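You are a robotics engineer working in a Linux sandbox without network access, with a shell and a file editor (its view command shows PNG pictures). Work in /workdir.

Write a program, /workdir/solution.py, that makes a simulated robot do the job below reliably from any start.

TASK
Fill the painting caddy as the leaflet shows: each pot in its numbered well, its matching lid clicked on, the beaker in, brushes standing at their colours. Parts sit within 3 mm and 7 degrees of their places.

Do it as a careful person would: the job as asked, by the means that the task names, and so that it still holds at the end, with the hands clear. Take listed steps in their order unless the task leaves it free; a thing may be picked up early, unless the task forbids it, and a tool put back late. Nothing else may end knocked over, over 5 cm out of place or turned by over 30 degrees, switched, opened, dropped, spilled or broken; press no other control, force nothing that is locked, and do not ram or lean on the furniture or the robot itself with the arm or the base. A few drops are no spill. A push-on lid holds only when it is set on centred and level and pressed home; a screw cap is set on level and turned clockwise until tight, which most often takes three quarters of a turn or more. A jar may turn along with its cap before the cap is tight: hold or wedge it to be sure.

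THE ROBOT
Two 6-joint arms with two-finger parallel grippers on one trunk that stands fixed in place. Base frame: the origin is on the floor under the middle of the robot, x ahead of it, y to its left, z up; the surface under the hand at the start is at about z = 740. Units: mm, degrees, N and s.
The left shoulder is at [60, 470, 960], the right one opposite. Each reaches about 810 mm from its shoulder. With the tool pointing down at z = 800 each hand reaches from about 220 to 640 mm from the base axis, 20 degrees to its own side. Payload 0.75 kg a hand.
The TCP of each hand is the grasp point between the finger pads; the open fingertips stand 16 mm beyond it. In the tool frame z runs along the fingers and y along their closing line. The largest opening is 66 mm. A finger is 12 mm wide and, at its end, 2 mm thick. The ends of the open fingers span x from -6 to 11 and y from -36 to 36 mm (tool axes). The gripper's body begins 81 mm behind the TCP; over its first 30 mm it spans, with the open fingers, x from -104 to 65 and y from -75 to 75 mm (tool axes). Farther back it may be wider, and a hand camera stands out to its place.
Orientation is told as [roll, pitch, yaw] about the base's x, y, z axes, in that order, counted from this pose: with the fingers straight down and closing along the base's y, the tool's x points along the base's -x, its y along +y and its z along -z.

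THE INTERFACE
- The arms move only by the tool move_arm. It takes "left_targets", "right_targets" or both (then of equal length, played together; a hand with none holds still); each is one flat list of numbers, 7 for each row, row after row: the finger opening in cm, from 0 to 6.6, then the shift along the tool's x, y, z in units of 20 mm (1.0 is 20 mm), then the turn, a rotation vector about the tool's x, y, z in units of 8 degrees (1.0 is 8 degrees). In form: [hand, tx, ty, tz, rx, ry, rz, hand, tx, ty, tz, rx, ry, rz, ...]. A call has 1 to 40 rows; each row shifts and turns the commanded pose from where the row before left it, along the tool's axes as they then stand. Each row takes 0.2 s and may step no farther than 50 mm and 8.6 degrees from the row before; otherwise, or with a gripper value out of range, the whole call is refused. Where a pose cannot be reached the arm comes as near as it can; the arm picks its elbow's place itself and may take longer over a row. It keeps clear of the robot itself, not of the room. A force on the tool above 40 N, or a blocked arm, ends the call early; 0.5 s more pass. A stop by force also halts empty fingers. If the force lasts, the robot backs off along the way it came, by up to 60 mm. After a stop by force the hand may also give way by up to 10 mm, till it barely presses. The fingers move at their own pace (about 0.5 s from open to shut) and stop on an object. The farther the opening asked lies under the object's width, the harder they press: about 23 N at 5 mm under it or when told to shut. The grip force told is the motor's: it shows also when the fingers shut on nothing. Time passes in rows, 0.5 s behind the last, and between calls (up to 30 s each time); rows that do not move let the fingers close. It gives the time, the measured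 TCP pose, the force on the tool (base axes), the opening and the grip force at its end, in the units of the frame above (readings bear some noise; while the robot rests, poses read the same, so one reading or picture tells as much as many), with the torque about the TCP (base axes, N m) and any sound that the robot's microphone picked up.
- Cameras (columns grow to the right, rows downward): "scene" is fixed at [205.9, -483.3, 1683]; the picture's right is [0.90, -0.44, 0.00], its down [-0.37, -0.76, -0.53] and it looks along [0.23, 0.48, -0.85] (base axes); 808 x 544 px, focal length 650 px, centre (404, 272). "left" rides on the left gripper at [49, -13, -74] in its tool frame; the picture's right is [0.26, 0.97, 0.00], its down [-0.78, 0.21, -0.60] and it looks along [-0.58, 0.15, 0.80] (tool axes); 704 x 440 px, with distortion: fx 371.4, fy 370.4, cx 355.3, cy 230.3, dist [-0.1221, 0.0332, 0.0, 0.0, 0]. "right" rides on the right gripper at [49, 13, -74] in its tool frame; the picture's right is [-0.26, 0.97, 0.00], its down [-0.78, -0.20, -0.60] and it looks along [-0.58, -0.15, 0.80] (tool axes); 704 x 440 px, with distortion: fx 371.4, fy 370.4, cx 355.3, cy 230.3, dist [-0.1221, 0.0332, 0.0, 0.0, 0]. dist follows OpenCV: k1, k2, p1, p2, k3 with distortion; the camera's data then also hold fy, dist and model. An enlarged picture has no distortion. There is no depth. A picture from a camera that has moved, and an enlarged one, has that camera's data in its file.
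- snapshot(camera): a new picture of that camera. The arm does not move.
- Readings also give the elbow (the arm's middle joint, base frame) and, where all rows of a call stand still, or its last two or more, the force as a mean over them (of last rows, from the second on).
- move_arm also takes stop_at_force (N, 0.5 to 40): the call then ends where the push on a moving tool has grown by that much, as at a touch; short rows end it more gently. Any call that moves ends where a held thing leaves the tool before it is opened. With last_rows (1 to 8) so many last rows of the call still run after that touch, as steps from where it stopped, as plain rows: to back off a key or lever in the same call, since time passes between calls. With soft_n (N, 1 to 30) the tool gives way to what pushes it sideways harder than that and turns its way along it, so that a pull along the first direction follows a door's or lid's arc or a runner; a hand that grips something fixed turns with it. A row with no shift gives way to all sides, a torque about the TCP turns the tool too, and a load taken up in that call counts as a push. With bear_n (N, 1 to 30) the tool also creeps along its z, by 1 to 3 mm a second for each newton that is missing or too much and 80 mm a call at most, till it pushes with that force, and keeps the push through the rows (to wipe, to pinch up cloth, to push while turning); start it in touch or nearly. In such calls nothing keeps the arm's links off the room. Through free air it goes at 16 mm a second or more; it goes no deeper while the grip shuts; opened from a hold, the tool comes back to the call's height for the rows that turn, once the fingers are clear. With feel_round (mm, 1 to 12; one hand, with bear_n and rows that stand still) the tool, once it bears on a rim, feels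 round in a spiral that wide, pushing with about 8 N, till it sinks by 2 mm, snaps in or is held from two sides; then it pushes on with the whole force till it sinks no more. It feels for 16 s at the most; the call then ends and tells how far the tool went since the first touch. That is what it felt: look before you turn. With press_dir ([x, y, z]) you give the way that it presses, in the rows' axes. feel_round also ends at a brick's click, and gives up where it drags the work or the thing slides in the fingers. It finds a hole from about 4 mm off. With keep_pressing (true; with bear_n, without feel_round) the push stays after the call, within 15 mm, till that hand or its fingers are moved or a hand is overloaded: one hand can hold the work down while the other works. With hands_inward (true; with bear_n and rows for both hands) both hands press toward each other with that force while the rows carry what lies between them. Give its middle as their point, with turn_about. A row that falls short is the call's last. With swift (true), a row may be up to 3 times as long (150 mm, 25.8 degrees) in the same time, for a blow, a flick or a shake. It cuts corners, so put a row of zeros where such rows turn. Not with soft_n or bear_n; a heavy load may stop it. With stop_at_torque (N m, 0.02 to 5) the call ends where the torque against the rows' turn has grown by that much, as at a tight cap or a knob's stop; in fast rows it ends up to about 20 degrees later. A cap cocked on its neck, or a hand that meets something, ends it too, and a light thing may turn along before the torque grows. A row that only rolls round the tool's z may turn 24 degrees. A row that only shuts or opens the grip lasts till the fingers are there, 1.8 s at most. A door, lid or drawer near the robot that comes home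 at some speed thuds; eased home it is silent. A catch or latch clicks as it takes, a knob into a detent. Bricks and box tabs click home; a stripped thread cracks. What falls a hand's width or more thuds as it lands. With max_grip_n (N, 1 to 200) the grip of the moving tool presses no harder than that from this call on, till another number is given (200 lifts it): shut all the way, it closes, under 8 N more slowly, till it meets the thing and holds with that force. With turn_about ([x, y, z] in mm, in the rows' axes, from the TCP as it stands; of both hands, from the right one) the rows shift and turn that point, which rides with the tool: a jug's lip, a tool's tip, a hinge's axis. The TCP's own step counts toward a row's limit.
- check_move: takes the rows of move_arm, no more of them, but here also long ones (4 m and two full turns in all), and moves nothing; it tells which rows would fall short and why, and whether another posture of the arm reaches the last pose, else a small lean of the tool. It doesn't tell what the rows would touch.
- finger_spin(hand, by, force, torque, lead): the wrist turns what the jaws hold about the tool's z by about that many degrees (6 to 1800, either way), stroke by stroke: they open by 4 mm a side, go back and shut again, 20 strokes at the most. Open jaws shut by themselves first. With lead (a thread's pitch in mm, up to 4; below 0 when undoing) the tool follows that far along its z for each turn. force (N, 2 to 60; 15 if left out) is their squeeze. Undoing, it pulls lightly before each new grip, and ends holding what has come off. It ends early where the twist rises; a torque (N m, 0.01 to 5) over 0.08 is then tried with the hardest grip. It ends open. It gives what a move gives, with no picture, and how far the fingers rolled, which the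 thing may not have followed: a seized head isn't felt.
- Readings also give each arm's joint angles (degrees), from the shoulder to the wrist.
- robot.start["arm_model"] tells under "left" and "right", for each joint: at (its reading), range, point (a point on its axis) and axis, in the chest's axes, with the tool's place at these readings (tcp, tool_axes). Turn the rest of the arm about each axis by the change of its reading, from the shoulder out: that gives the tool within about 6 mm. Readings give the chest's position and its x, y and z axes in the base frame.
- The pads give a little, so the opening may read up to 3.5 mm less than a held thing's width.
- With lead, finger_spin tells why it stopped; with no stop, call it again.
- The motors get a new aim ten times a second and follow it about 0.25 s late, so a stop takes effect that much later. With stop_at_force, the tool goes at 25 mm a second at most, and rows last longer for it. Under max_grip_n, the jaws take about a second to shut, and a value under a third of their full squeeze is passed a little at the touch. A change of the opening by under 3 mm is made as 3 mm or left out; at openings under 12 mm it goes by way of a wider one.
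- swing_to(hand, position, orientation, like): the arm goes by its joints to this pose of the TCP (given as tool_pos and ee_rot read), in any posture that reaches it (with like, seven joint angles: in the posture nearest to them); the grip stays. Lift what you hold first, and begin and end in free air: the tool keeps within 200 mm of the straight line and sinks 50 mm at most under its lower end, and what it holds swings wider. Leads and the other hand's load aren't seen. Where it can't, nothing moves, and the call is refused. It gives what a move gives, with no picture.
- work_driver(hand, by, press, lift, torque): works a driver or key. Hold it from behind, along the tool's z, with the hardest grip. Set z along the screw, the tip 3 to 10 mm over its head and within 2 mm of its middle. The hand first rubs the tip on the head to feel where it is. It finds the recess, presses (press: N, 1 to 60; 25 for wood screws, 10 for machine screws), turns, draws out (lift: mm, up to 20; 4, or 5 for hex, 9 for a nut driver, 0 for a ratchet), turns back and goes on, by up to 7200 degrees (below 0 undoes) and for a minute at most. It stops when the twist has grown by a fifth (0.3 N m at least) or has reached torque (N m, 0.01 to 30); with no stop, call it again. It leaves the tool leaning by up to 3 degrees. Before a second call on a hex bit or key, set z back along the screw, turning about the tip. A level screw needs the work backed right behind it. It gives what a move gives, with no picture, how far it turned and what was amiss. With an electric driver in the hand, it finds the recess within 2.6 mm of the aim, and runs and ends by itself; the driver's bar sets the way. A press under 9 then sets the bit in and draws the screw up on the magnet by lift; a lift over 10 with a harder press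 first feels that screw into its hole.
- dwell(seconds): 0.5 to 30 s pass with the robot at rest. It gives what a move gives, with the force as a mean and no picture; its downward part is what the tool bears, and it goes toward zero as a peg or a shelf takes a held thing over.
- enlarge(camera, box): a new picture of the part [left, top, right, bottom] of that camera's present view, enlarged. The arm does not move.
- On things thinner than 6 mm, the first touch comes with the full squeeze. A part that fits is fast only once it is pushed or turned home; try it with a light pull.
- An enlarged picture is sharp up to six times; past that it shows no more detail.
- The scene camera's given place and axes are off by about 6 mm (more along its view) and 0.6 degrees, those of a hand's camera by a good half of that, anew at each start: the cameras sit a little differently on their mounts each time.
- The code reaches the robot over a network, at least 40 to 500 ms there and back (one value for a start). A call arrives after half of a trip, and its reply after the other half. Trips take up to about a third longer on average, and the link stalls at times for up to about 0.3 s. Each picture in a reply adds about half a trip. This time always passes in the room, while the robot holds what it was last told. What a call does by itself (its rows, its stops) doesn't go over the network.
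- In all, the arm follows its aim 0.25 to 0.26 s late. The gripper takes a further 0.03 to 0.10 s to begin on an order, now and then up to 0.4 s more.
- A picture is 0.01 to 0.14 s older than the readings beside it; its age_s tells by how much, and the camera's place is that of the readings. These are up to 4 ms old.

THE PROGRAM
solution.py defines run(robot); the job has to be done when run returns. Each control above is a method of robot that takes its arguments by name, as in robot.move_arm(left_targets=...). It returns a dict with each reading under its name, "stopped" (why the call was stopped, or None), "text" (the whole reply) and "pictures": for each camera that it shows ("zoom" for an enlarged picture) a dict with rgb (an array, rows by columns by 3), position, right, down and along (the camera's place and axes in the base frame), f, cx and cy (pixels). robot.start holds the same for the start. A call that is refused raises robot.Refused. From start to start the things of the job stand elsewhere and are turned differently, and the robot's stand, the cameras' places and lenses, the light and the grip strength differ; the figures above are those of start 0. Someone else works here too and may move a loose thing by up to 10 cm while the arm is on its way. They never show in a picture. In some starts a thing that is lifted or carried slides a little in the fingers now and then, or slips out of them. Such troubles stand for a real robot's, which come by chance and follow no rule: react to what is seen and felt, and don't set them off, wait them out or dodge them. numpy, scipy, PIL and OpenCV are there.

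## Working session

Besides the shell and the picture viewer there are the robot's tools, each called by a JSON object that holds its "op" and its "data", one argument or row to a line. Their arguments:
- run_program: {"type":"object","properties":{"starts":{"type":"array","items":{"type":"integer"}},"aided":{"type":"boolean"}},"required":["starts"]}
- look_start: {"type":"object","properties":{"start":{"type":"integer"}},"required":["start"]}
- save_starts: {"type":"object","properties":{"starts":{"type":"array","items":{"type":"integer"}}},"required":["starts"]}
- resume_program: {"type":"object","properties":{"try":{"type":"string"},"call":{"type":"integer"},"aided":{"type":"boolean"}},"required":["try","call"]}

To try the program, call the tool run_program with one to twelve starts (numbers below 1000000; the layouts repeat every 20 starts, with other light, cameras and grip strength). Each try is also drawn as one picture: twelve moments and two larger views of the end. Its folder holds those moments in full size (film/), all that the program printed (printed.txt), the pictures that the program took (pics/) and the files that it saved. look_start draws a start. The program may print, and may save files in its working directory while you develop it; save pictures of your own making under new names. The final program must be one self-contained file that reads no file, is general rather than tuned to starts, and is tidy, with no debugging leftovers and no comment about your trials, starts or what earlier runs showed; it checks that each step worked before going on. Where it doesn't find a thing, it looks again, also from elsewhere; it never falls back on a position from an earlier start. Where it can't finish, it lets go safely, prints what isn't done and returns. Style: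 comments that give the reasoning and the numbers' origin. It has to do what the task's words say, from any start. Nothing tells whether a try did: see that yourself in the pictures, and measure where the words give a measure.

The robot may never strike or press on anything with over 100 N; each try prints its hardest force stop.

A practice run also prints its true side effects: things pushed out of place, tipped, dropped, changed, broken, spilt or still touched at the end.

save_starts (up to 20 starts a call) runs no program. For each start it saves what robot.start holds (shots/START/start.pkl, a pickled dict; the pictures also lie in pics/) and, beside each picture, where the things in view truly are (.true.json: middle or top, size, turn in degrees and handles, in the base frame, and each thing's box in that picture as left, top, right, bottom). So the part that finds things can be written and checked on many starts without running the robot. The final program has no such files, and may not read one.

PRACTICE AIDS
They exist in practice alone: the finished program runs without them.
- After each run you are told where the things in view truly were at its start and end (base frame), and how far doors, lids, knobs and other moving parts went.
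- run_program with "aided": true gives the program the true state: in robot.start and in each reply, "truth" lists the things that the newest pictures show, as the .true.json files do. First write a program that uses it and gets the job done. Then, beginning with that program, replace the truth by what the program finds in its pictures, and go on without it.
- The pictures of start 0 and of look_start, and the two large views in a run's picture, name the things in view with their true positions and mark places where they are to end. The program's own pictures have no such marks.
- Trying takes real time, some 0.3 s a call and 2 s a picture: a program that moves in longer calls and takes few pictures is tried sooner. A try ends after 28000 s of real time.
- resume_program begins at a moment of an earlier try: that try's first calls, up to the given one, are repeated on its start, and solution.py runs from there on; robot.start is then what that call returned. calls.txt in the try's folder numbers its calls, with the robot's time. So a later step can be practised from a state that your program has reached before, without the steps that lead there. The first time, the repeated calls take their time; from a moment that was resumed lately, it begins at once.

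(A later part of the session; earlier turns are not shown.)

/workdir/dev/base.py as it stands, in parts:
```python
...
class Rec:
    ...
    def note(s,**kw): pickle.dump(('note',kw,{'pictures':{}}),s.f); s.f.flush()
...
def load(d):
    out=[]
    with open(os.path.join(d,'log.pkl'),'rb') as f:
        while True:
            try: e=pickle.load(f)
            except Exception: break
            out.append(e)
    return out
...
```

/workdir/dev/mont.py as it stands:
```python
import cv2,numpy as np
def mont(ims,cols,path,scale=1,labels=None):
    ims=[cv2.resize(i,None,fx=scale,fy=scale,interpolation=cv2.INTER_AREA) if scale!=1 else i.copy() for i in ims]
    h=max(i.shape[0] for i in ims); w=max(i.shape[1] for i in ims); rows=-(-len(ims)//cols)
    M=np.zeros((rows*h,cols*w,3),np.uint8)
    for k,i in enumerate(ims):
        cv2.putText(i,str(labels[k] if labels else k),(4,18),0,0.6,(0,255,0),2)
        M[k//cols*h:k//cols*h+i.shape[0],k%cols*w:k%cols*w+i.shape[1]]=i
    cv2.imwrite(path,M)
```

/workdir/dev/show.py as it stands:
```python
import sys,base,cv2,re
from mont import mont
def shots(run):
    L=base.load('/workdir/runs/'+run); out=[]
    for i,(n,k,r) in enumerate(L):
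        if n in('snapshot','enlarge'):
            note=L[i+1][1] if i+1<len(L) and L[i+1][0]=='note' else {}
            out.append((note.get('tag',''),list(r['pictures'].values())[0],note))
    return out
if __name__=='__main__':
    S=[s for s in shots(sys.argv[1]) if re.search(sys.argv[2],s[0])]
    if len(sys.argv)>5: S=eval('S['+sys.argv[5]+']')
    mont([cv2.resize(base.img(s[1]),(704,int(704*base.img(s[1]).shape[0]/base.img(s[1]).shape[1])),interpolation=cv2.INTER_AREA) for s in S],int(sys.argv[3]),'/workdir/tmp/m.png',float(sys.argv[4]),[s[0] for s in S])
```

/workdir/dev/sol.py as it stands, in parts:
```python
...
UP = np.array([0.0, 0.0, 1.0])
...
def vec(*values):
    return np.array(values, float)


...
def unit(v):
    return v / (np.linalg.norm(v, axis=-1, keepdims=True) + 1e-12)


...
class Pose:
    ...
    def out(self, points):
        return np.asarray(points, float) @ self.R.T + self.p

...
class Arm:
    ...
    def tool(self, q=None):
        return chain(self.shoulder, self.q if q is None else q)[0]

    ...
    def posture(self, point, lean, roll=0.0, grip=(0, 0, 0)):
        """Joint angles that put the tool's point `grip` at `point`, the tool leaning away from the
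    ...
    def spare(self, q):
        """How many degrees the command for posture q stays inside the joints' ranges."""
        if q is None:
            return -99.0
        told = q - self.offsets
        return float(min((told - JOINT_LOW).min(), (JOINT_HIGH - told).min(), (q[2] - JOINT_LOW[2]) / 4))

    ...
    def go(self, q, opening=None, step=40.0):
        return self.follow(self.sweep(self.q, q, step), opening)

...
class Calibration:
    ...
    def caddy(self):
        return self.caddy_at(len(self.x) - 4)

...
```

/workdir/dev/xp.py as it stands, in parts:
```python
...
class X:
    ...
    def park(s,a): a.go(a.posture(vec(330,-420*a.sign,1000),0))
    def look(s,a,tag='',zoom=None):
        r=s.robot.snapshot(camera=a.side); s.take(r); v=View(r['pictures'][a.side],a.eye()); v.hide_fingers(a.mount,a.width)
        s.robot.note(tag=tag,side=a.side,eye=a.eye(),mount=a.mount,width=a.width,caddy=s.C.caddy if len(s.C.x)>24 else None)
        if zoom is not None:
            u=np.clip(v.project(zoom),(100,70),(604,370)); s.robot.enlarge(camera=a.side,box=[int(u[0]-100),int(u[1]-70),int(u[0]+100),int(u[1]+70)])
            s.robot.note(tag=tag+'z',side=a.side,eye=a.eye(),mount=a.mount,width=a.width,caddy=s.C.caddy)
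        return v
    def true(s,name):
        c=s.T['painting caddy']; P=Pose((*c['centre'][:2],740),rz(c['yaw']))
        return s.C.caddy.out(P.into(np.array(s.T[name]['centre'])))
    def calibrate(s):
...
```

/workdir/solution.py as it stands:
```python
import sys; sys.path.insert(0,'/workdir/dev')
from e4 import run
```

View /workdir/tmp/m.png

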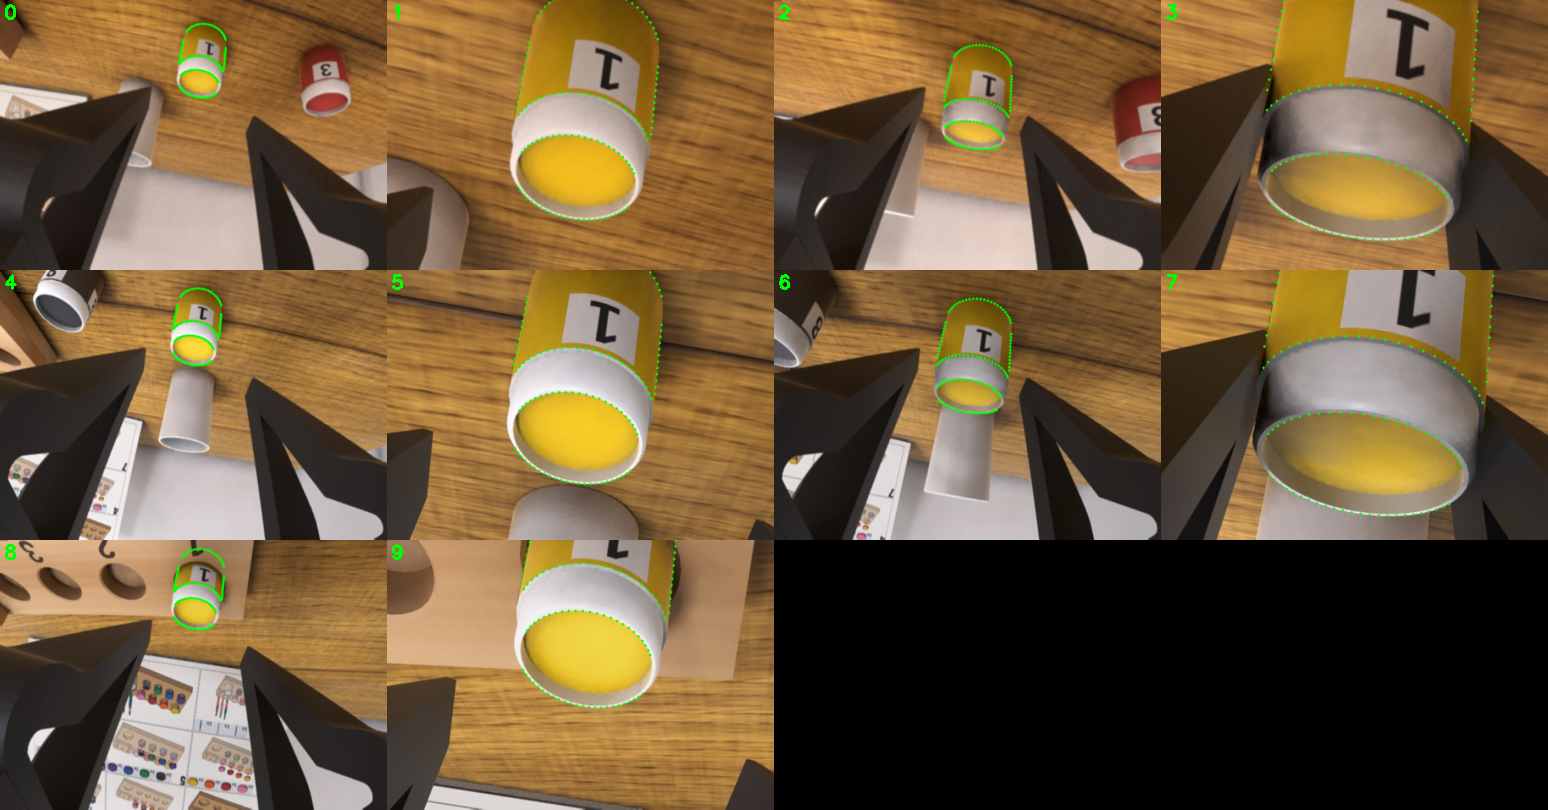

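```bash
cd /workdir/dev; python3 show.py 007_start4 '^brush' 3 0.75 '[0,2,4,1,3,5]' 2>/dev/null || python3 show.py 007_start4 '^brush' 2 0.9
```

```text
(no output)
```

View /workdir/tmp/m.png

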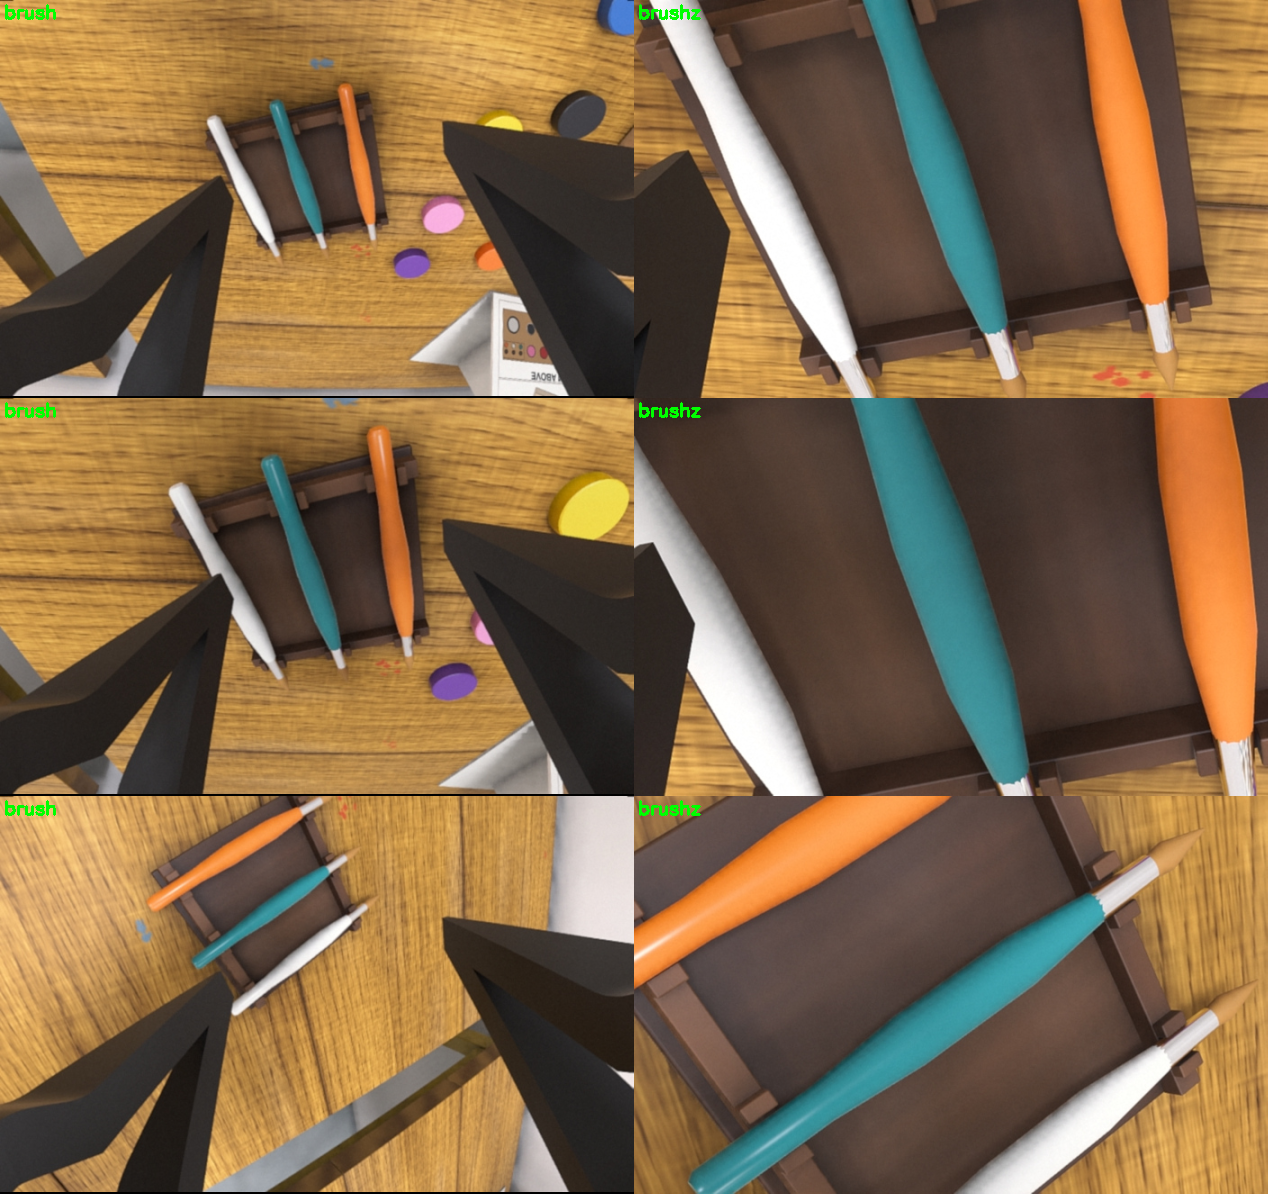

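```bash
cd /workdir/dev; cat > e5.py <<'EOF'
from xp import *
G=vec(4,0,10)
def run(robot):
    x=X(robot); x.calibrate(); log=x.log; C=x.C
    def aim(a,tgt,lean,dist,op,tag,roll=0):
        for ln in range(lean,70,3):
            q=a.posture(tgt,ln,roll,a.mount.out(unit(vec(0,-.25,1))*dist))
            if a.spare(q)>3 and a.tool(q).p[2]>850: break
        a.go(q,op); x.look(a,tag)
    def hover(a,name,z,lean,op):
        if name not in x.T: return
        p=x.true(name); p[2]=z
        for lean in range(lean,50,3):
            if a.spare(a.posture(p,lean,0,G))>1: break
        g=G+(0,0,70)
        up=a.posture(p+70*UP,lean,0,g); h=a.posture(p,lean,0,g)
        if a.spare(up)<0 or a.spare(h)<0: return
        a.go(up,op); a.go(h); x.look(a,'hover '+name); a.go(up)
    rng=np.random.default_rng(int(robot.start['left_tool_pos'][0]*10))
    a=x.L
    for t in((400,480),(640,480),(640,260),(400,250)): aim(a,vec(*t,740),0,330,0,'survey')
    hover(a,'rinse beaker',785,30,66)
    for c in rng.permutation(['yellow','orange','red','pink','purple','blue','green','black'])[:2]: hover(a,c+' paint pot',768,int(rng.uniform(20,42)),52)
    aim(a,C.caddy.out((0,150,110)),30,380,66,'leaflet')
    x.park(a); a=x.R
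    for t in((400,-380),(640,-380),(640,-130),(400,-100)): aim(a,vec(*t,740),0,330,0,'survey')
    hover(a,rng.choice(['yellow','orange'])+' pot lid',748,int(rng.uniform(0,42)),54)
    x.robot.note(T=x.T,final=C.caddy)
EOF
sed -i 's/e4/e5/' ../solution.py
```

```text
(no output)
```

{"op": "run_program", "data": {
  "starts": [22,23,25,26,27,29,30,31,33,39],
  "aided": true
}}

```text
start 22: the program ran to its end; ended at 114 s after 59 calls; force stops 0; side effects: none; picture: runs/008_start22/film.png
truly, at the start (base frame, mm): painting caddy middle [563.0, 107.0, 764.0], turned -107.0 degrees; yellow paint pot middle [565.0, 381.0, 758.0], turned -93.0 degrees; orange paint pot middle [371.0, 372.0, 758.0], turned -109.0 degrees; red paint pot middle [641.0, 438.0, 758.0], turned -64.0 degrees; pink paint pot middle [372.0, 303.0, 758.0], turned -161.0 degrees; purple paint pot middle [500.0, 570.0, 758.0], turned -91.0 degrees; blue paint pot middle [484.0, 448.0, 758.0], turned -48.0 degrees; green paint pot middle [464.0, 387.0, 758.0], turned -90.0 degrees; black paint pot middle [524.0, 325.0, 758.0], turned -87.0 degrees; rinse beaker middle [735.0, 268.0, 775.0], turned -92.0 degrees; teal class brush middle [489.0, -322.0, 756.0], turned -101.0 degrees; white class brush middle [481.0, -365.0, 756.0], turned -101.0 degrees; orange class brush middle [498.0, -277.0, 756.0], turned -101.0 degrees; yellow pot lid middle [526.0, -185.0, 745.0], turned -71.0 degrees; orange pot lid middle [679.0, -106.0, 745.0], turned -79.0 degrees; red pot lid middle [403.0, 18.0, 745.0], turned -89.0 degrees
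truly, at the end (base frame, mm): painting caddy middle [563.0, 107.0, 764.0], turned -107.0 degrees; yellow paint pot middle [565.0, 381.0, 758.0], turned -93.0 degrees; orange paint pot middle [371.0, 372.0, 758.0], turned -109.0 degrees; red paint pot middle [641.0, 438.0, 758.0], turned -64.0 degrees; pink paint pot middle [372.0, 303.0, 758.0], turned -161.0 degrees; purple paint pot middle [500.0, 570.0, 758.0], turned -91.0 degrees; blue paint pot middle [484.0, 448.0, 758.0], turned -48.0 degrees; green paint pot middle [464.0, 387.0, 758.0], turned -90.0 degrees; black paint pot middle [524.0, 325.0, 758.0], turned -87.0 degrees; rinse beaker middle [735.0, 268.0, 775.0], turned -92.0 degrees; teal class brush middle [489.0, -322.0, 756.0], turned -101.0 degrees; white class brush middle [481.0, -365.0, 756.0], turned -101.0 degrees; orange class brush middle [498.0, -277.0, 756.0], turned -101.0 degrees; yellow pot lid middle [526.0, -185.0, 745.0], turned -71.0 degrees; orange pot lid middle [679.0, -106.0, 745.0], turned -79.0 degrees; red pot lid middle [403.0, 18.0, 745.0], turned -89.0 degrees

start 23: the program ran to its end; ended at 121 s after 59 calls; force stops 0; side effects: none; picture: runs/008_start23/film.png
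truly, at the start (base frame, mm): painting caddy middle [615.0, 108.0, 764.0], turned -85.0 degrees; yellow paint pot middle [407.0, 297.0, 758.0], turned -109.0 degrees; orange paint pot middle [400.0, 462.0, 758.0], turned -108.0 degrees; red paint pot middle [630.0, 518.0, 758.0], turned -79.0 degrees; pink paint pot middle [340.0, 280.0, 758.0], turned -156.0 degrees; purple paint pot middle [487.0, 511.0, 758.0], turned -103.0 degrees; blue paint pot middle [570.0, 439.0, 758.0], turned -41.0 degrees; green paint pot middle [431.0, 367.0, 758.0], turned -127.0 degrees; black paint pot middle [566.0, 359.0, 758.0], turned -80.0 degrees; rinse beaker middle [649.0, 346.0, 775.0], turned -94.0 degrees; teal class brush middle [508.0, -324.0, 756.0], turned -67.0 degrees; white class brush middle [525.0, -365.0, 756.0], turned -67.0 degrees; orange class brush middle [491.0, -283.0, 756.0], turned -67.0 degrees; yellow pot lid middle [517.0, -203.0, 745.0], turned -96.0 degrees; orange pot lid middle [663.0, -106.0, 745.0], turned -98.0 degrees; red pot lid middle [420.0, -87.0, 745.0], turned -100.0 degrees
truly, at the end (base frame, mm): painting caddy middle [615.0, 108.0, 764.0], turned -85.0 degrees; yellow paint pot middle [407.0, 297.0, 758.0], turned -109.0 degrees; orange paint pot middle [400.0, 462.0, 758.0], turned -108.0 degrees; red paint pot middle [630.0, 518.0, 758.0], turned -79.0 degrees; pink paint pot middle [340.0, 280.0, 758.0], turned -156.0 degrees; purple paint pot middle [487.0, 511.0, 758.0], turned -103.0 degrees; blue paint pot middle [570.0, 439.0, 758.0], turned -41.0 degrees; green paint pot middle [431.0, 367.0, 758.0], turned -127.0 degrees; black paint pot middle [566.0, 359.0, 758.0], turned -80.0 degrees; rinse beaker middle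 [649.0, 346.0, 775.0], turned -94.0 degrees; teal class brush middle [508.0, -324.0, 756.0], turned -67.0 degrees; white class brush middle [525.0, -365.0, 756.0], turned -67.0 degrees; orange class brush middle [491.0, -283.0, 756.0], turned -67.0 degrees; yellow pot lid middle [517.0, -203.0, 745.0], turned -96.0 degrees; orange pot lid middle [663.0, -106.0, 745.0], turned -98.0 degrees; red pot lid middle [420.0, -87.0, 745.0], turned -100.0 degrees

start 25: the program ran to its end; ended at 127 s after 59 calls; force stops 0; side effects: none; picture: runs/008_start25/film.png
truly, at the start (base frame, mm): painting caddy middle [549.0, 92.0, 764.0], turned -99.0 degrees; yellow paint pot middle [571.0, 385.0, 758.0], turned -62.0 degrees; orange paint pot middle [441.0, 460.0, 758.0], turned -107.0 degrees; red paint pot middle [556.0, 539.0, 758.0], turned -59.0 degrees; pink paint pot middle [373.0, 282.0, 758.0], turned -142.0 degrees; purple paint pot middle [360.0, 435.0, 758.0], turned -106.0 degrees; blue paint pot middle [579.0, 467.0, 758.0], turned -83.0 degrees; green paint pot middle [442.0, 349.0, 758.0], turned -145.0 degrees; black paint pot middle [544.0, 301.0, 758.0], turned -81.0 degrees; rinse beaker middle [620.0, 308.0, 775.0], turned -80.0 degrees; teal class brush middle [637.0, -318.0, 756.0], turned -117.0 degrees; white class brush middle [617.0, -357.0, 756.0], turned -117.0 degrees; orange class brush middle [658.0, -278.0, 756.0], turned -117.0 degrees; yellow pot lid middle [397.0, -170.0, 745.0], turned -94.0 degrees; orange pot lid middle [666.0, -116.0, 745.0], turned -81.0 degrees; red pot lid middle [367.0, -26.0, 745.0], turned -96.0 degrees
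truly, at the end (base frame, mm): painting caddy middle [549.0, 92.0, 764.0], turned -99.0 degrees; yellow paint pot middle [571.0, 385.0, 758.0], turned -62.0 degrees; orange paint pot middle [441.0, 460.0, 758.0], turned -107.0 degrees; red paint pot middle [556.0, 539.0, 758.0], turned -59.0 degrees; pink paint pot middle [373.0, 282.0, 758.0], turned -142.0 degrees; purple paint pot middle [360.0, 435.0, 758.0], turned -106.0 degrees; blue paint pot middle [579.0, 467.0, 758.0], turned -83.0 degrees; green paint pot middle [442.0, 349.0, 758.0], turned -145.0 degrees; black paint pot middle [544.0, 301.0, 758.0], turned -81.0 degrees; rinse beaker middle [620.0, 308.0, 775.0], turned -80.0 degrees; teal class brush middle [637.0, -318.0, 756.0], turned -117.0 degrees; white class brush middle [617.0, -357.0, 756.0], turned -117.0 degrees; orange class brush middle [658.0, -278.0, 756.0], turned -117.0 degrees; yellow pot lid middle [397.0, -170.0, 745.0], turned -94.0 degrees; orange pot lid middle [666.0, -116.0, 745.0], turned -81.0 degrees; pink pot lid middle [558.0, -190.0, 745.0], turned -74.0 degrees

start 26: the program ran to its end; ended at 117 s after 59 calls; force stops 0; side effects: none; picture: runs/008_start26/film.png
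truly, at the start (base frame, mm): painting caddy middle [607.0, 103.0, 764.0], turned -100.0 degrees; yellow paint pot middle [561.0, 396.0, 758.0], turned -81.0 degrees; orange paint pot middle [407.0, 358.0, 758.0], turned -96.0 degrees; red paint pot middle [632.0, 527.0, 758.0], turned -57.0 degrees; pink paint pot middle [355.0, 243.0, 758.0], turned -136.0 degrees; purple paint pot middle [399.0, 478.0, 758.0], turned -78.0 degrees; blue paint pot middle [541.0, 494.0, 758.0], turned -26.0 degrees; green paint pot middle [340.0, 341.0, 758.0], turned -147.0 degrees; black paint pot middle [441.0, 294.0, 758.0], turned -118.0 degrees; rinse beaker middle [768.0, 297.0, 775.0], turned -105.0 degrees; teal class brush middle [683.0, -337.0, 756.0], turned -87.0 degrees; white class brush middle [685.0, -381.0, 756.0], turned -87.0 degrees; orange class brush middle [680.0, -292.0, 756.0], turned -87.0 degrees; yellow pot lid middle [535.0, -213.0, 745.0], turned -94.0 degrees; orange pot lid middle [657.0, -109.0, 745.0], turned -67.0 degrees; red pot lid middle [391.0, -22.0, 745.0], turned -55.0 degrees
truly, at the end (base frame, mm): painting caddy middle [607.0, 103.0, 764.0], turned -100.0 degrees; yellow paint pot middle [561.0, 396.0, 758.0], turned -81.0 degrees; orange paint pot middle [407.0, 358.0, 758.0], turned -96.0 degrees; red paint pot middle [632.0, 527.0, 758.0], turned -57.0 degrees; pink paint pot middle [355.0, 243.0, 758.0], turned -136.0 degrees; purple paint pot middle [399.0, 478.0, 758.0], turned -78.0 degrees; blue paint pot middle [541.0, 494.0, 758.0], turned -26.0 degrees; green paint pot middle [340.0, 341.0, 758.0], turned -147.0 degrees; black paint pot middle [441.0, 294.0, 758.0], turned -118.0 degrees; rinse beaker middle [864.0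, 297.0, 775.0], turned -106.0 degrees; teal class brush middle [683.0, -337.0, 756.0], turned -87.0 degrees; white class brush middle [685.0, -381.0, 756.0], turned -87.0 degrees; orange class brush middle [680.0, -292.0, 756.0], turned -87.0 degrees; yellow pot lid middle [535.0, -213.0, 745.0], turned -94.0 degrees; orange pot lid middle [657.0, -109.0, 745.0], turned -67.0 degrees; red pot lid middle [391.0, -22.0, 745.0], turned -55.0 degrees

start 27: the program ran to its end; ended at 104 s after 59 calls; force stops 0; side effects: none; picture: runs/008_start27/film.png
truly, at the start (base frame, mm): painting caddy middle [524.0, 14.0, 764.0], turned -89.0 degrees; yellow paint pot middle [535.0, 294.0, 758.0], turned -80.0 degrees; orange paint pot middle [381.0, 339.0, 758.0], turned -136.0 degrees; red paint pot middle [602.0, 457.0, 758.0], turned -58.0 degrees; pink paint pot middle [390.0, 221.0, 758.0], turned -143.0 degrees; purple paint pot middle [440.0, 446.0, 758.0], turned -93.0 degrees; blue paint pot middle [471.0, 371.0, 758.0], turned -101.0 degrees; green paint pot middle [474.0, 279.0, 758.0], turned -114.0 degrees; black paint pot middle [660.0, 140.0, 758.0], turned -61.0 degrees; rinse beaker middle [623.0, 284.0, 775.0], turned -58.0 degrees; teal class brush middle [458.0, -417.0, 756.0], turned -95.0 degrees; white class brush middle [454.0, -460.0, 756.0], turned -95.0 degrees; orange class brush middle [462.0, -372.0, 756.0], turned -95.0 degrees; yellow pot lid middle [532.0, -285.0, 745.0], turned -103.0 degrees; orange pot lid middle [652.0, -120.0, 745.0], turned -66.0 degrees; red pot lid middle [391.0, -224.0, 745.0], turned -115.0 degrees
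truly, at the end (base frame, mm): painting caddy middle [524.0, 14.0, 764.0], turned -89.0 degrees; yellow paint pot middle [535.0, 294.0, 758.0], turned -80.0 degrees; orange paint pot middle [381.0, 339.0, 758.0], turned -136.0 degrees; red paint pot middle [602.0, 457.0, 758.0], turned -58.0 degrees; pink paint pot middle [390.0, 221.0, 758.0], turned -143.0 degrees; purple paint pot middle [440.0, 446.0, 758.0], turned -93.0 degrees; blue paint pot middle [471.0, 371.0, 758.0], turned -101.0 degrees; green paint pot middle [474.0, 279.0, 758.0], turned -114.0 degrees; black paint pot middle [660.0, 140.0, 758.0], turned -61.0 degrees; rinse beaker middle [623.0, 284.0, 775.0], turned -58.0 degrees; teal class brush middle [458.0, -417.0, 756.0], turned -95.0 degrees; white class brush middle [454.0, -460.0, 756.0], turned -95.0 degrees; orange class brush middle [462.0, -372.0, 756.0], turned -95.0 degrees; yellow pot lid middle [532.0, -285.0, 745.0], turned -103.0 degrees; orange pot lid middle [652.0, -120.0, 745.0], turned -66.0 degrees; pink pot lid middle [671.0, -192.0, 745.0], turned -105.0 degrees

start 29: the program ran to its end; ended at 115 s after 59 calls; force stops 0; side effects: none; picture: runs/008_start29/film.png
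truly, at the start (base frame, mm): painting caddy middle [575.0, 106.0, 764.0], turned -114.0 degrees; yellow paint pot middle [621.0, 428.0, 758.0], turned -60.0 degrees; orange paint pot middle [410.0, 390.0, 758.0], turned -71.0 degrees; red paint pot middle [631.0, 534.0, 758.0], turned -43.0 degrees; pink paint pot middle [369.0, 211.0, 758.0], turned -153.0 degrees; purple paint pot middle [526.0, 569.0, 758.0], turned -89.0 degrees; blue paint pot middle [544.0, 457.0, 758.0], turned -59.0 degrees; green paint pot middle [426.0, 334.0, 758.0], turned -109.0 degrees; black paint pot middle [573.0, 362.0, 758.0], turned -60.0 degrees; rinse beaker middle [696.0, 393.0, 775.0], turned -99.0 degrees; teal class brush middle [483.0, -338.0, 756.0], turned -99.0 degrees; white class brush middle [477.0, -381.0, 756.0], turned -99.0 degrees; orange class brush middle [490.0, -293.0, 756.0], turned -99.0 degrees; yellow pot lid middle [532.0, -193.0, 745.0], turned -83.0 degrees; orange pot lid middle [670.0, -123.0, 745.0], turned -78.0 degrees; red pot lid middle [417.0, -119.0, 745.0], turned -121.0 degrees
truly, at the end (base frame, mm): painting caddy middle [575.0, 106.0, 764.0], turned -114.0 degrees; yellow paint pot middle [621.0, 428.0, 758.0], turned -60.0 degrees; orange paint pot middle [410.0, 390.0, 758.0], turned -71.0 degrees; red paint pot middle [631.0, 534.0, 758.0], turned -43.0 degrees; purple paint pot middle [526.0, 569.0, 758.0], turned -89.0 degrees; blue paint pot middle [544.0, 457.0, 758.0], turned -59.0 degrees; green paint pot middle [426.0, 334.0, 758.0], turned -109.0 degrees; black paint pot middle [573.0, 362.0, 758.0], turned -60.0 degrees; rinse beaker middle [696.0, 393.0, 775.0], turned -99.0 degrees; teal class brush middle [483.0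, -338.0, 756.0], turned -99.0 degrees; white class brush middle [477.0, -381.0, 756.0], turned -99.0 degrees; orange class brush middle [490.0, -293.0, 756.0], turned -99.0 degrees; yellow pot lid middle [532.0, -193.0, 745.0], turned -83.0 degrees; orange pot lid middle [670.0, -123.0, 745.0], turned -78.0 degrees; red pot lid middle [417.0, -119.0, 745.0], turned -121.0 degrees; pink pot lid middle [596.0, -211.0, 745.0], turned -80.0 degrees

start 30: the program ran to its end; ended at 112 s after 59 calls; force stops 0; side effects: none; picture: runs/008_start30/film.png
truly, at the start (base frame, mm): painting caddy middle [628.0, 90.0, 764.0], turned -91.0 degrees; yellow paint pot middle [545.0, 383.0, 758.0], turned -77.0 degrees; orange paint pot middle [443.0, 460.0, 758.0], turned -118.0 degrees; red paint pot middle [580.0, 527.0, 758.0], turned -34.0 degrees; pink paint pot middle [449.0, 217.0, 758.0], turned -127.0 degrees; purple paint pot middle [343.0, 469.0, 758.0], turned -132.0 degrees; blue paint pot middle [618.0, 450.0, 758.0], turned -84.0 degrees; green paint pot middle [450.0, 368.0, 758.0], turned -143.0 degrees; black paint pot middle [492.0, 307.0, 758.0], turned -74.0 degrees; rinse beaker middle [766.0, 301.0, 775.0], turned -98.0 degrees; teal class brush middle [560.0, -314.0, 756.0], turned -121.0 degrees; white class brush middle [538.0, -352.0, 756.0], turned -121.0 degrees; orange class brush middle [583.0, -276.0, 756.0], turned -121.0 degrees; yellow pot lid middle [503.0, -56.0, 745.0], turned -71.0 degrees; orange pot lid middle [679.0, -111.0, 745.0], turned -83.0 degrees; red pot lid middle [328.0, -35.0, 745.0], turned -84.0 degrees
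truly, at the end (base frame, mm): painting caddy middle [628.0, 90.0, 764.0], turned -91.0 degrees; yellow paint pot middle [545.0, 383.0, 758.0], turned -77.0 degrees; orange paint pot middle [443.0, 460.0, 758.0], turned -118.0 degrees; red paint pot middle [580.0, 527.0, 758.0], turned -34.0 degrees; pink paint pot middle [449.0, 217.0, 758.0], turned -127.0 degrees; purple paint pot middle [343.0, 469.0, 758.0], turned -132.0 degrees; blue paint pot middle [618.0, 450.0, 758.0], turned -84.0 degrees; green paint pot middle [450.0, 368.0, 758.0], turned -143.0 degrees; black paint pot middle [492.0, 307.0, 758.0], turned -74.0 degrees; rinse beaker middle [766.0, 301.0, 775.0], turned -98.0 degrees; teal class brush middle [560.0, -314.0, 756.0], turned -121.0 degrees; white class brush middle [538.0, -352.0, 756.0], turned -121.0 degrees; orange class brush middle [583.0, -276.0, 756.0], turned -121.0 degrees; yellow pot lid middle [503.0, -56.0, 745.0], turned -71.0 degrees; orange pot lid middle [679.0, -111.0, 745.0], turned -83.0 degrees; red pot lid middle [328.0, -35.0, 745.0], turned -84.0 degrees

start 31: the program ran to its end; ended at 111 s after 59 calls; force stops 0; side effects: none; picture: runs/008_start31/film.png
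truly, at the start (base frame, mm): painting caddy middle [605.0, 101.0, 764.0], turned -70.0 degrees; yellow paint pot middle [531.0, 386.0, 758.0], turned -78.0 degrees; orange paint pot middle [410.0, 423.0, 758.0], turned -78.0 degrees; red paint pot middle [600.0, 521.0, 758.0], turned -69.0 degrees; pink paint pot middle [394.0, 310.0, 758.0], turned -117.0 degrees; purple paint pot middle [350.0, 501.0, 758.0], turned -101.0 degrees; blue paint pot middle [679.0, 435.0, 758.0], turned -88.0 degrees; green paint pot middle [594.0, 433.0, 758.0], turned -152.0 degrees; black paint pot middle [551.0, 323.0, 758.0], turned -51.0 degrees; rinse beaker middle [644.0, 326.0, 775.0], turned -88.0 degrees; teal class brush middle [427.0, -314.0, 756.0], turned -123.0 degrees; white class brush middle [403.0, -351.0, 756.0], turned -123.0 degrees; orange class brush middle [452.0, -277.0, 756.0], turned -123.0 degrees; yellow pot lid middle [401.0, -55.0, 745.0], turned -98.0 degrees; orange pot lid middle [690.0, -117.0, 745.0], turned -86.0 degrees; red pot lid middle [345.0, -28.0, 745.0], turned -91.0 degrees
truly, at the end (base frame, mm): painting caddy middle [605.0, 101.0, 764.0], turned -70.0 degrees; orange paint pot middle [410.0, 423.0, 758.0], turned -78.0 degrees; red paint pot middle [600.0, 521.0, 758.0], turned -69.0 degrees; purple paint pot middle [350.0, 501.0, 758.0], turned -101.0 degrees; blue paint pot middle [679.0, 435.0, 758.0], turned -88.0 degrees; green paint pot middle [594.0, 433.0, 758.0], turned -152.0 degrees; rinse beaker middle [644.0, 326.0, 775.0], turned -88.0 degrees; teal class brush middle [427.0, -314.0, 756.0], turned -123.0 degrees; white class brush middle [403.0, -351.0, 756.0], turned -123.0 degrees; orange class brush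 middle [452.0, -277.0, 756.0], turned -123.0 degrees; yellow pot lid middle [401.0, -55.0, 745.0], turned -98.0 degrees; orange pot lid middle [690.0, -117.0, 745.0], turned -86.0 degrees; red pot lid middle [345.0, -28.0, 745.0], turned -91.0 degrees; pink pot lid middle [556.0, -175.0, 745.0], turned -75.0 degrees; purple pot lid middle [620.0, -231.0, 745.0], turned -77.0 degrees; blue pot lid middle [420.0, -184.0, 745.0], turned -81.0 degrees

start 33: the program ran to its end; ended at 113 s after 59 calls; force stops 0; side effects: none; picture: runs/008_start33/film.png
truly, at the start (base frame, mm): painting caddy middle [527.0, -16.0, 764.0], turned -90.0 degrees; yellow paint pot middle [568.0, 278.0, 758.0], turned -79.0 degrees; orange paint pot middle [368.0, 327.0, 758.0], turned -98.0 degrees; red paint pot middle [651.0, 404.0, 758.0], turned -85.0 degrees; pink paint pot middle [444.0, 190.0, 758.0], turned -108.0 degrees; purple paint pot middle [381.0, 441.0, 758.0], turned -67.0 degrees; blue paint pot middle [595.0, 401.0, 758.0], turned -68.0 degrees; green paint pot middle [464.0, 305.0, 758.0], turned -103.0 degrees; black paint pot middle [585.0, 190.0, 758.0], turned -104.0 degrees; rinse beaker middle [659.0, 148.0, 775.0], turned -54.0 degrees; teal class brush middle [572.0, -418.0, 756.0], turned -106.0 degrees; white class brush middle [561.0, -460.0, 756.0], turned -106.0 degrees; orange class brush middle [584.0, -375.0, 756.0], turned -106.0 degrees; yellow pot lid middle [520.0, -304.0, 745.0], turned -88.0 degrees; orange pot lid middle [648.0, -116.0, 745.0], turned -101.0 degrees; red pot lid middle [352.0, -100.0, 745.0], turned -59.0 degrees
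truly, at the end (base frame, mm): painting caddy middle [527.0, -16.0, 764.0], turned -90.0 degrees; yellow paint pot middle [568.0, 278.0, 758.0], turned -79.0 degrees; red paint pot middle [651.0, 404.0, 758.0], turned -85.0 degrees; pink paint pot middle [444.0, 190.0, 758.0], turned -108.0 degrees; purple paint pot middle [381.0, 441.0, 758.0], turned -67.0 degrees; blue paint pot middle [595.0, 401.0, 758.0], turned -68.0 degrees; black paint pot middle [585.0, 190.0, 758.0], turned -104.0 degrees; rinse beaker middle [659.0, 148.0, 775.0], turned -54.0 degrees; teal class brush middle [572.0, -418.0, 756.0], turned -106.0 degrees; white class brush middle [561.0, -460.0, 756.0], turned -106.0 degrees; orange class brush middle [584.0, -375.0, 756.0], turned -106.0 degrees; yellow pot lid middle [520.0, -304.0, 745.0], turned -88.0 degrees; orange pot lid middle [648.0, -116.0, 745.0], turned -101.0 degrees; red pot lid middle [352.0, -100.0, 745.0], turned -59.0 degrees; pink pot lid middle [669.0, -194.0, 745.0], turned -95.0 degrees; purple pot lid middle [692.0, -285.0, 745.0], turned -52.0 degrees

start 39: the program ran to its end; ended at 105 s after 59 calls; force stops 0; side effects: none; picture: runs/008_start39/film.png
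truly, at the start (base frame, mm): painting caddy middle [626.0, 100.0, 764.0], turned -80.0 degrees; yellow paint pot middle [572.0, 387.0, 758.0], turned -80.0 degrees; orange paint pot middle [370.0, 465.0, 758.0], turned -74.0 degrees; red paint pot middle [575.0, 559.0, 758.0], turned -83.0 degrees; pink paint pot middle [392.0, 250.0, 758.0], turned -94.0 degrees; purple paint pot middle [388.0, 408.0, 758.0], turned -110.0 degrees; blue paint pot middle [547.0, 462.0, 758.0], turned -75.0 degrees; green paint pot middle [502.0, 380.0, 758.0], turned -95.0 degrees; black paint pot middle [448.0, 251.0, 758.0], turned -87.0 degrees; rinse beaker middle [664.0, 332.0, 775.0], turned -87.0 degrees; teal class brush middle [471.0, -338.0, 756.0], turned -88.0 degrees; white class brush middle [473.0, -382.0, 756.0], turned -88.0 degrees; orange class brush middle [470.0, -293.0, 756.0], turned -88.0 degrees; yellow pot lid middle [522.0, -186.0, 745.0], turned -106.0 degrees; orange pot lid middle [651.0, -131.0, 745.0], turned -90.0 degrees; red pot lid middle [397.0, -88.0, 745.0], turned -74.0 degrees
truly, at the end (base frame, mm): painting caddy middle [626.0, 100.0, 764.0], turned -80.0 degrees; yellow paint pot middle [572.0, 387.0, 758.0], turned -80.0 degrees; orange paint pot middle [370.0, 465.0, 758.0], turned -74.0 degrees; red paint pot middle [575.0, 559.0, 758.0], turned -83.0 degrees; pink paint pot middle [392.0, 250.0, 758.0], turned -94.0 degrees; purple paint pot middle [388.0, 408.0, 758.0], turned -110.0 degrees; blue paint pot middle [547.0, 462.0, 758.0], turned -75.0 degrees; green paint pot middle [502.0, 380.0, 758.0], turned -95.0 degrees; black paint pot middle [448.0, 251.0, 758.0], turned -87.0 degrees; rinse beaker middle [664.0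, 332.0, 775.0], turned -87.0 degrees; teal class brush middle [471.0, -338.0, 756.0], turned -88.0 degrees; white class brush middle [473.0, -382.0, 756.0], turned -88.0 degrees; orange class brush middle [470.0, -293.0, 756.0], turned -88.0 degrees; yellow pot lid middle [522.0, -186.0, 745.0], turned -106.0 degrees; orange pot lid middle [651.0, -131.0, 745.0], turned -90.0 degrees; red pot lid middle [397.0, -88.0, 745.0], turned -74.0 degrees
```

```bash
cd /workdir/dev; python3 - <<'EOF'
import base,numpy as np
L=base.load('../runs/008_start26')
for i,(n,k,r) in enumerate(L):
    t=r.get('truth') or []; t=t['things'] if isinstance(t,dict) else t
    b=[x['centre'] for x in t if x['name']=='rinse beaker']
    if 15<i<70 and n!='note': print(i,n,r.get('clock'),r.get('left_tool_pos'),r.get('left_wrist_force'),b)
EOF
python3 show.py 008_start26 '^(survey|hover|leaf)' 4 0.55
```

```text
16 snapshot None None None [[768.0, 297.0, 775.0]]
18 move_arm 33.1 [334.4, 413.1, 999.8] [7.0, -1.3, 1.0] [[768.0, 297.0, 775.0]]
19 move_arm 36.8 [333.3, 413.4, 999.2] [5.9, -1.9, 0.6] [[768.0, 297.0, 775.0]]
20 snapshot None None None [[768.0, 297.0, 775.0]]
22 move_arm 41.0 [332.9, 413.6, 999.1] [4.3, -0.1, 0.4] [[768.0, 297.0, 775.0]]
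23 snapshot None None None [[768.0, 297.0, 775.0]]
25 move_arm 44.4 [332.9, 413.6, 999.0] [4.6, -1.5, -0.7] [[768.0, 297.0, 775.0]]
26 snapshot None None None [[768.0, 297.0, 775.0]]
28 move_arm 51.7 [332.5, 413.9, 999.0] [2.8, -0.8, 0.7] [[768.0, 297.0, 775.0]]
29 snapshot None None None [[768.0, 297.0, 775.0]]
31 move_arm 57.2 [332.4, 414.0, 999.0] [2.6, -0.6, 0.2] [[768.0, 297.0, 775.0]]
32 snapshot None None None [[768.0, 297.0, 775.0]]
34 move_arm 61.6 [332.0, 414.3, 999.3] [2.3, -1.2, -0.9] [[768.0, 297.0, 775.0]]
35 move_arm 63.4 [324.9, 457.1, 967.5] [6.7, -1.3, 2.2] [[768.0, 297.0, 775.0]]
36 snapshot None None None [[768.0, 297.0, 775.0]]
38 move_arm 66.4 [568.7, 461.0, 968.3] [-10.8, -0.3, -2.2] [[768.0, 297.0, 775.0]]
39 snapshot None None None [[768.0, 297.0, 775.0]]
41 move_arm 69.2 [562.5, 263.2, 969.8] [-13.2, 5.7, -3.7] [[768.0, 297.0, 775.0]]
42 snapshot None None None [[768.0, 297.0, 775.0]]
44 move_arm 72.3 [325.9, 274.0, 965.2] [6.2, -2.7, -0.1] [[768.0, 297.0, 775.0]]
45 snapshot None None None [[768.0, 297.0, 775.0]]
47 move_arm 76.1 [721.5, 312.4, 925.0] [-13.5, 2.1, -0.3] [[768.0, 297.0, 775.0]]
48 move_arm 77.8 [720.8, 313.3, 855.1] [-4.2, 2.0, 2.2] [[835.0, 297.0, 775.0]]
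49 snapshot None None None [[864.0, 297.0, 775.0]]
51 move_arm 79.8 [719.7, 309.2, 924.0] [1.6, 0.3, -4.9] [[864.0, 297.0, 775.0]]
52 move_arm 84.0 [350.6, 479.9, 908.4] [4.3, 1.9, -0.4] [[864.0, 297.0, 775.0]]
53 move_arm 85.7 [347.4, 481.6, 835.8] [0.3, 2.4, 4.5] [[864.0, 297.0, 775.0]]
54 snapshot None None None [[864.0, 297.0, 775.0]]
56 move_arm 87.7 [344.1, 479.4, 905.0] [1.5, 0.6, -5.2] [[864.0, 297.0, 775.0]]
57 move_arm 89.8 [381.1, 361.7, 917.8] [-2.6, 1.0, -0.4] [[864.0, 297.0, 775.0]]
58 move_arm 91.5 [386.5, 365.7, 847.1] [0.8, -0.1, 3.4] [[864.0, 297.0, 775.0]]
59 snapshot None None None [[864.0, 297.0, 775.0]]
61 move_arm 93.6 [381.9, 364.2, 914.8] [0.7, 0.7, -4.4] [[864.0, 297.0, 775.0]]
62 move_arm 96.7 [551.2, 171.1, 1043.9] [-9.2, 6.1, -2.4] [[864.0, 297.0, 775.0]]
63 snapshot None None None [[864.0, 297.0, 775.0]]
65 move_arm 100.1 [333.6, 413.6, 1003.6] [5.9, -1.7, 1.0] [[864.0, 297.0, 775.0]]
66 move_arm 101.8 [333.3, 413.7, 1003.5] [7.0, -1.5, 1.1] [[864.0, 297.0, 775.0]]
67 snapshot None None None [[864.0, 297.0, 775.0]]
69 move_arm 105.1 [332.8, 413.8, 1003.3] [4.4, -1.1, 0.4] [[864.0, 297.0, 775.0]]
```

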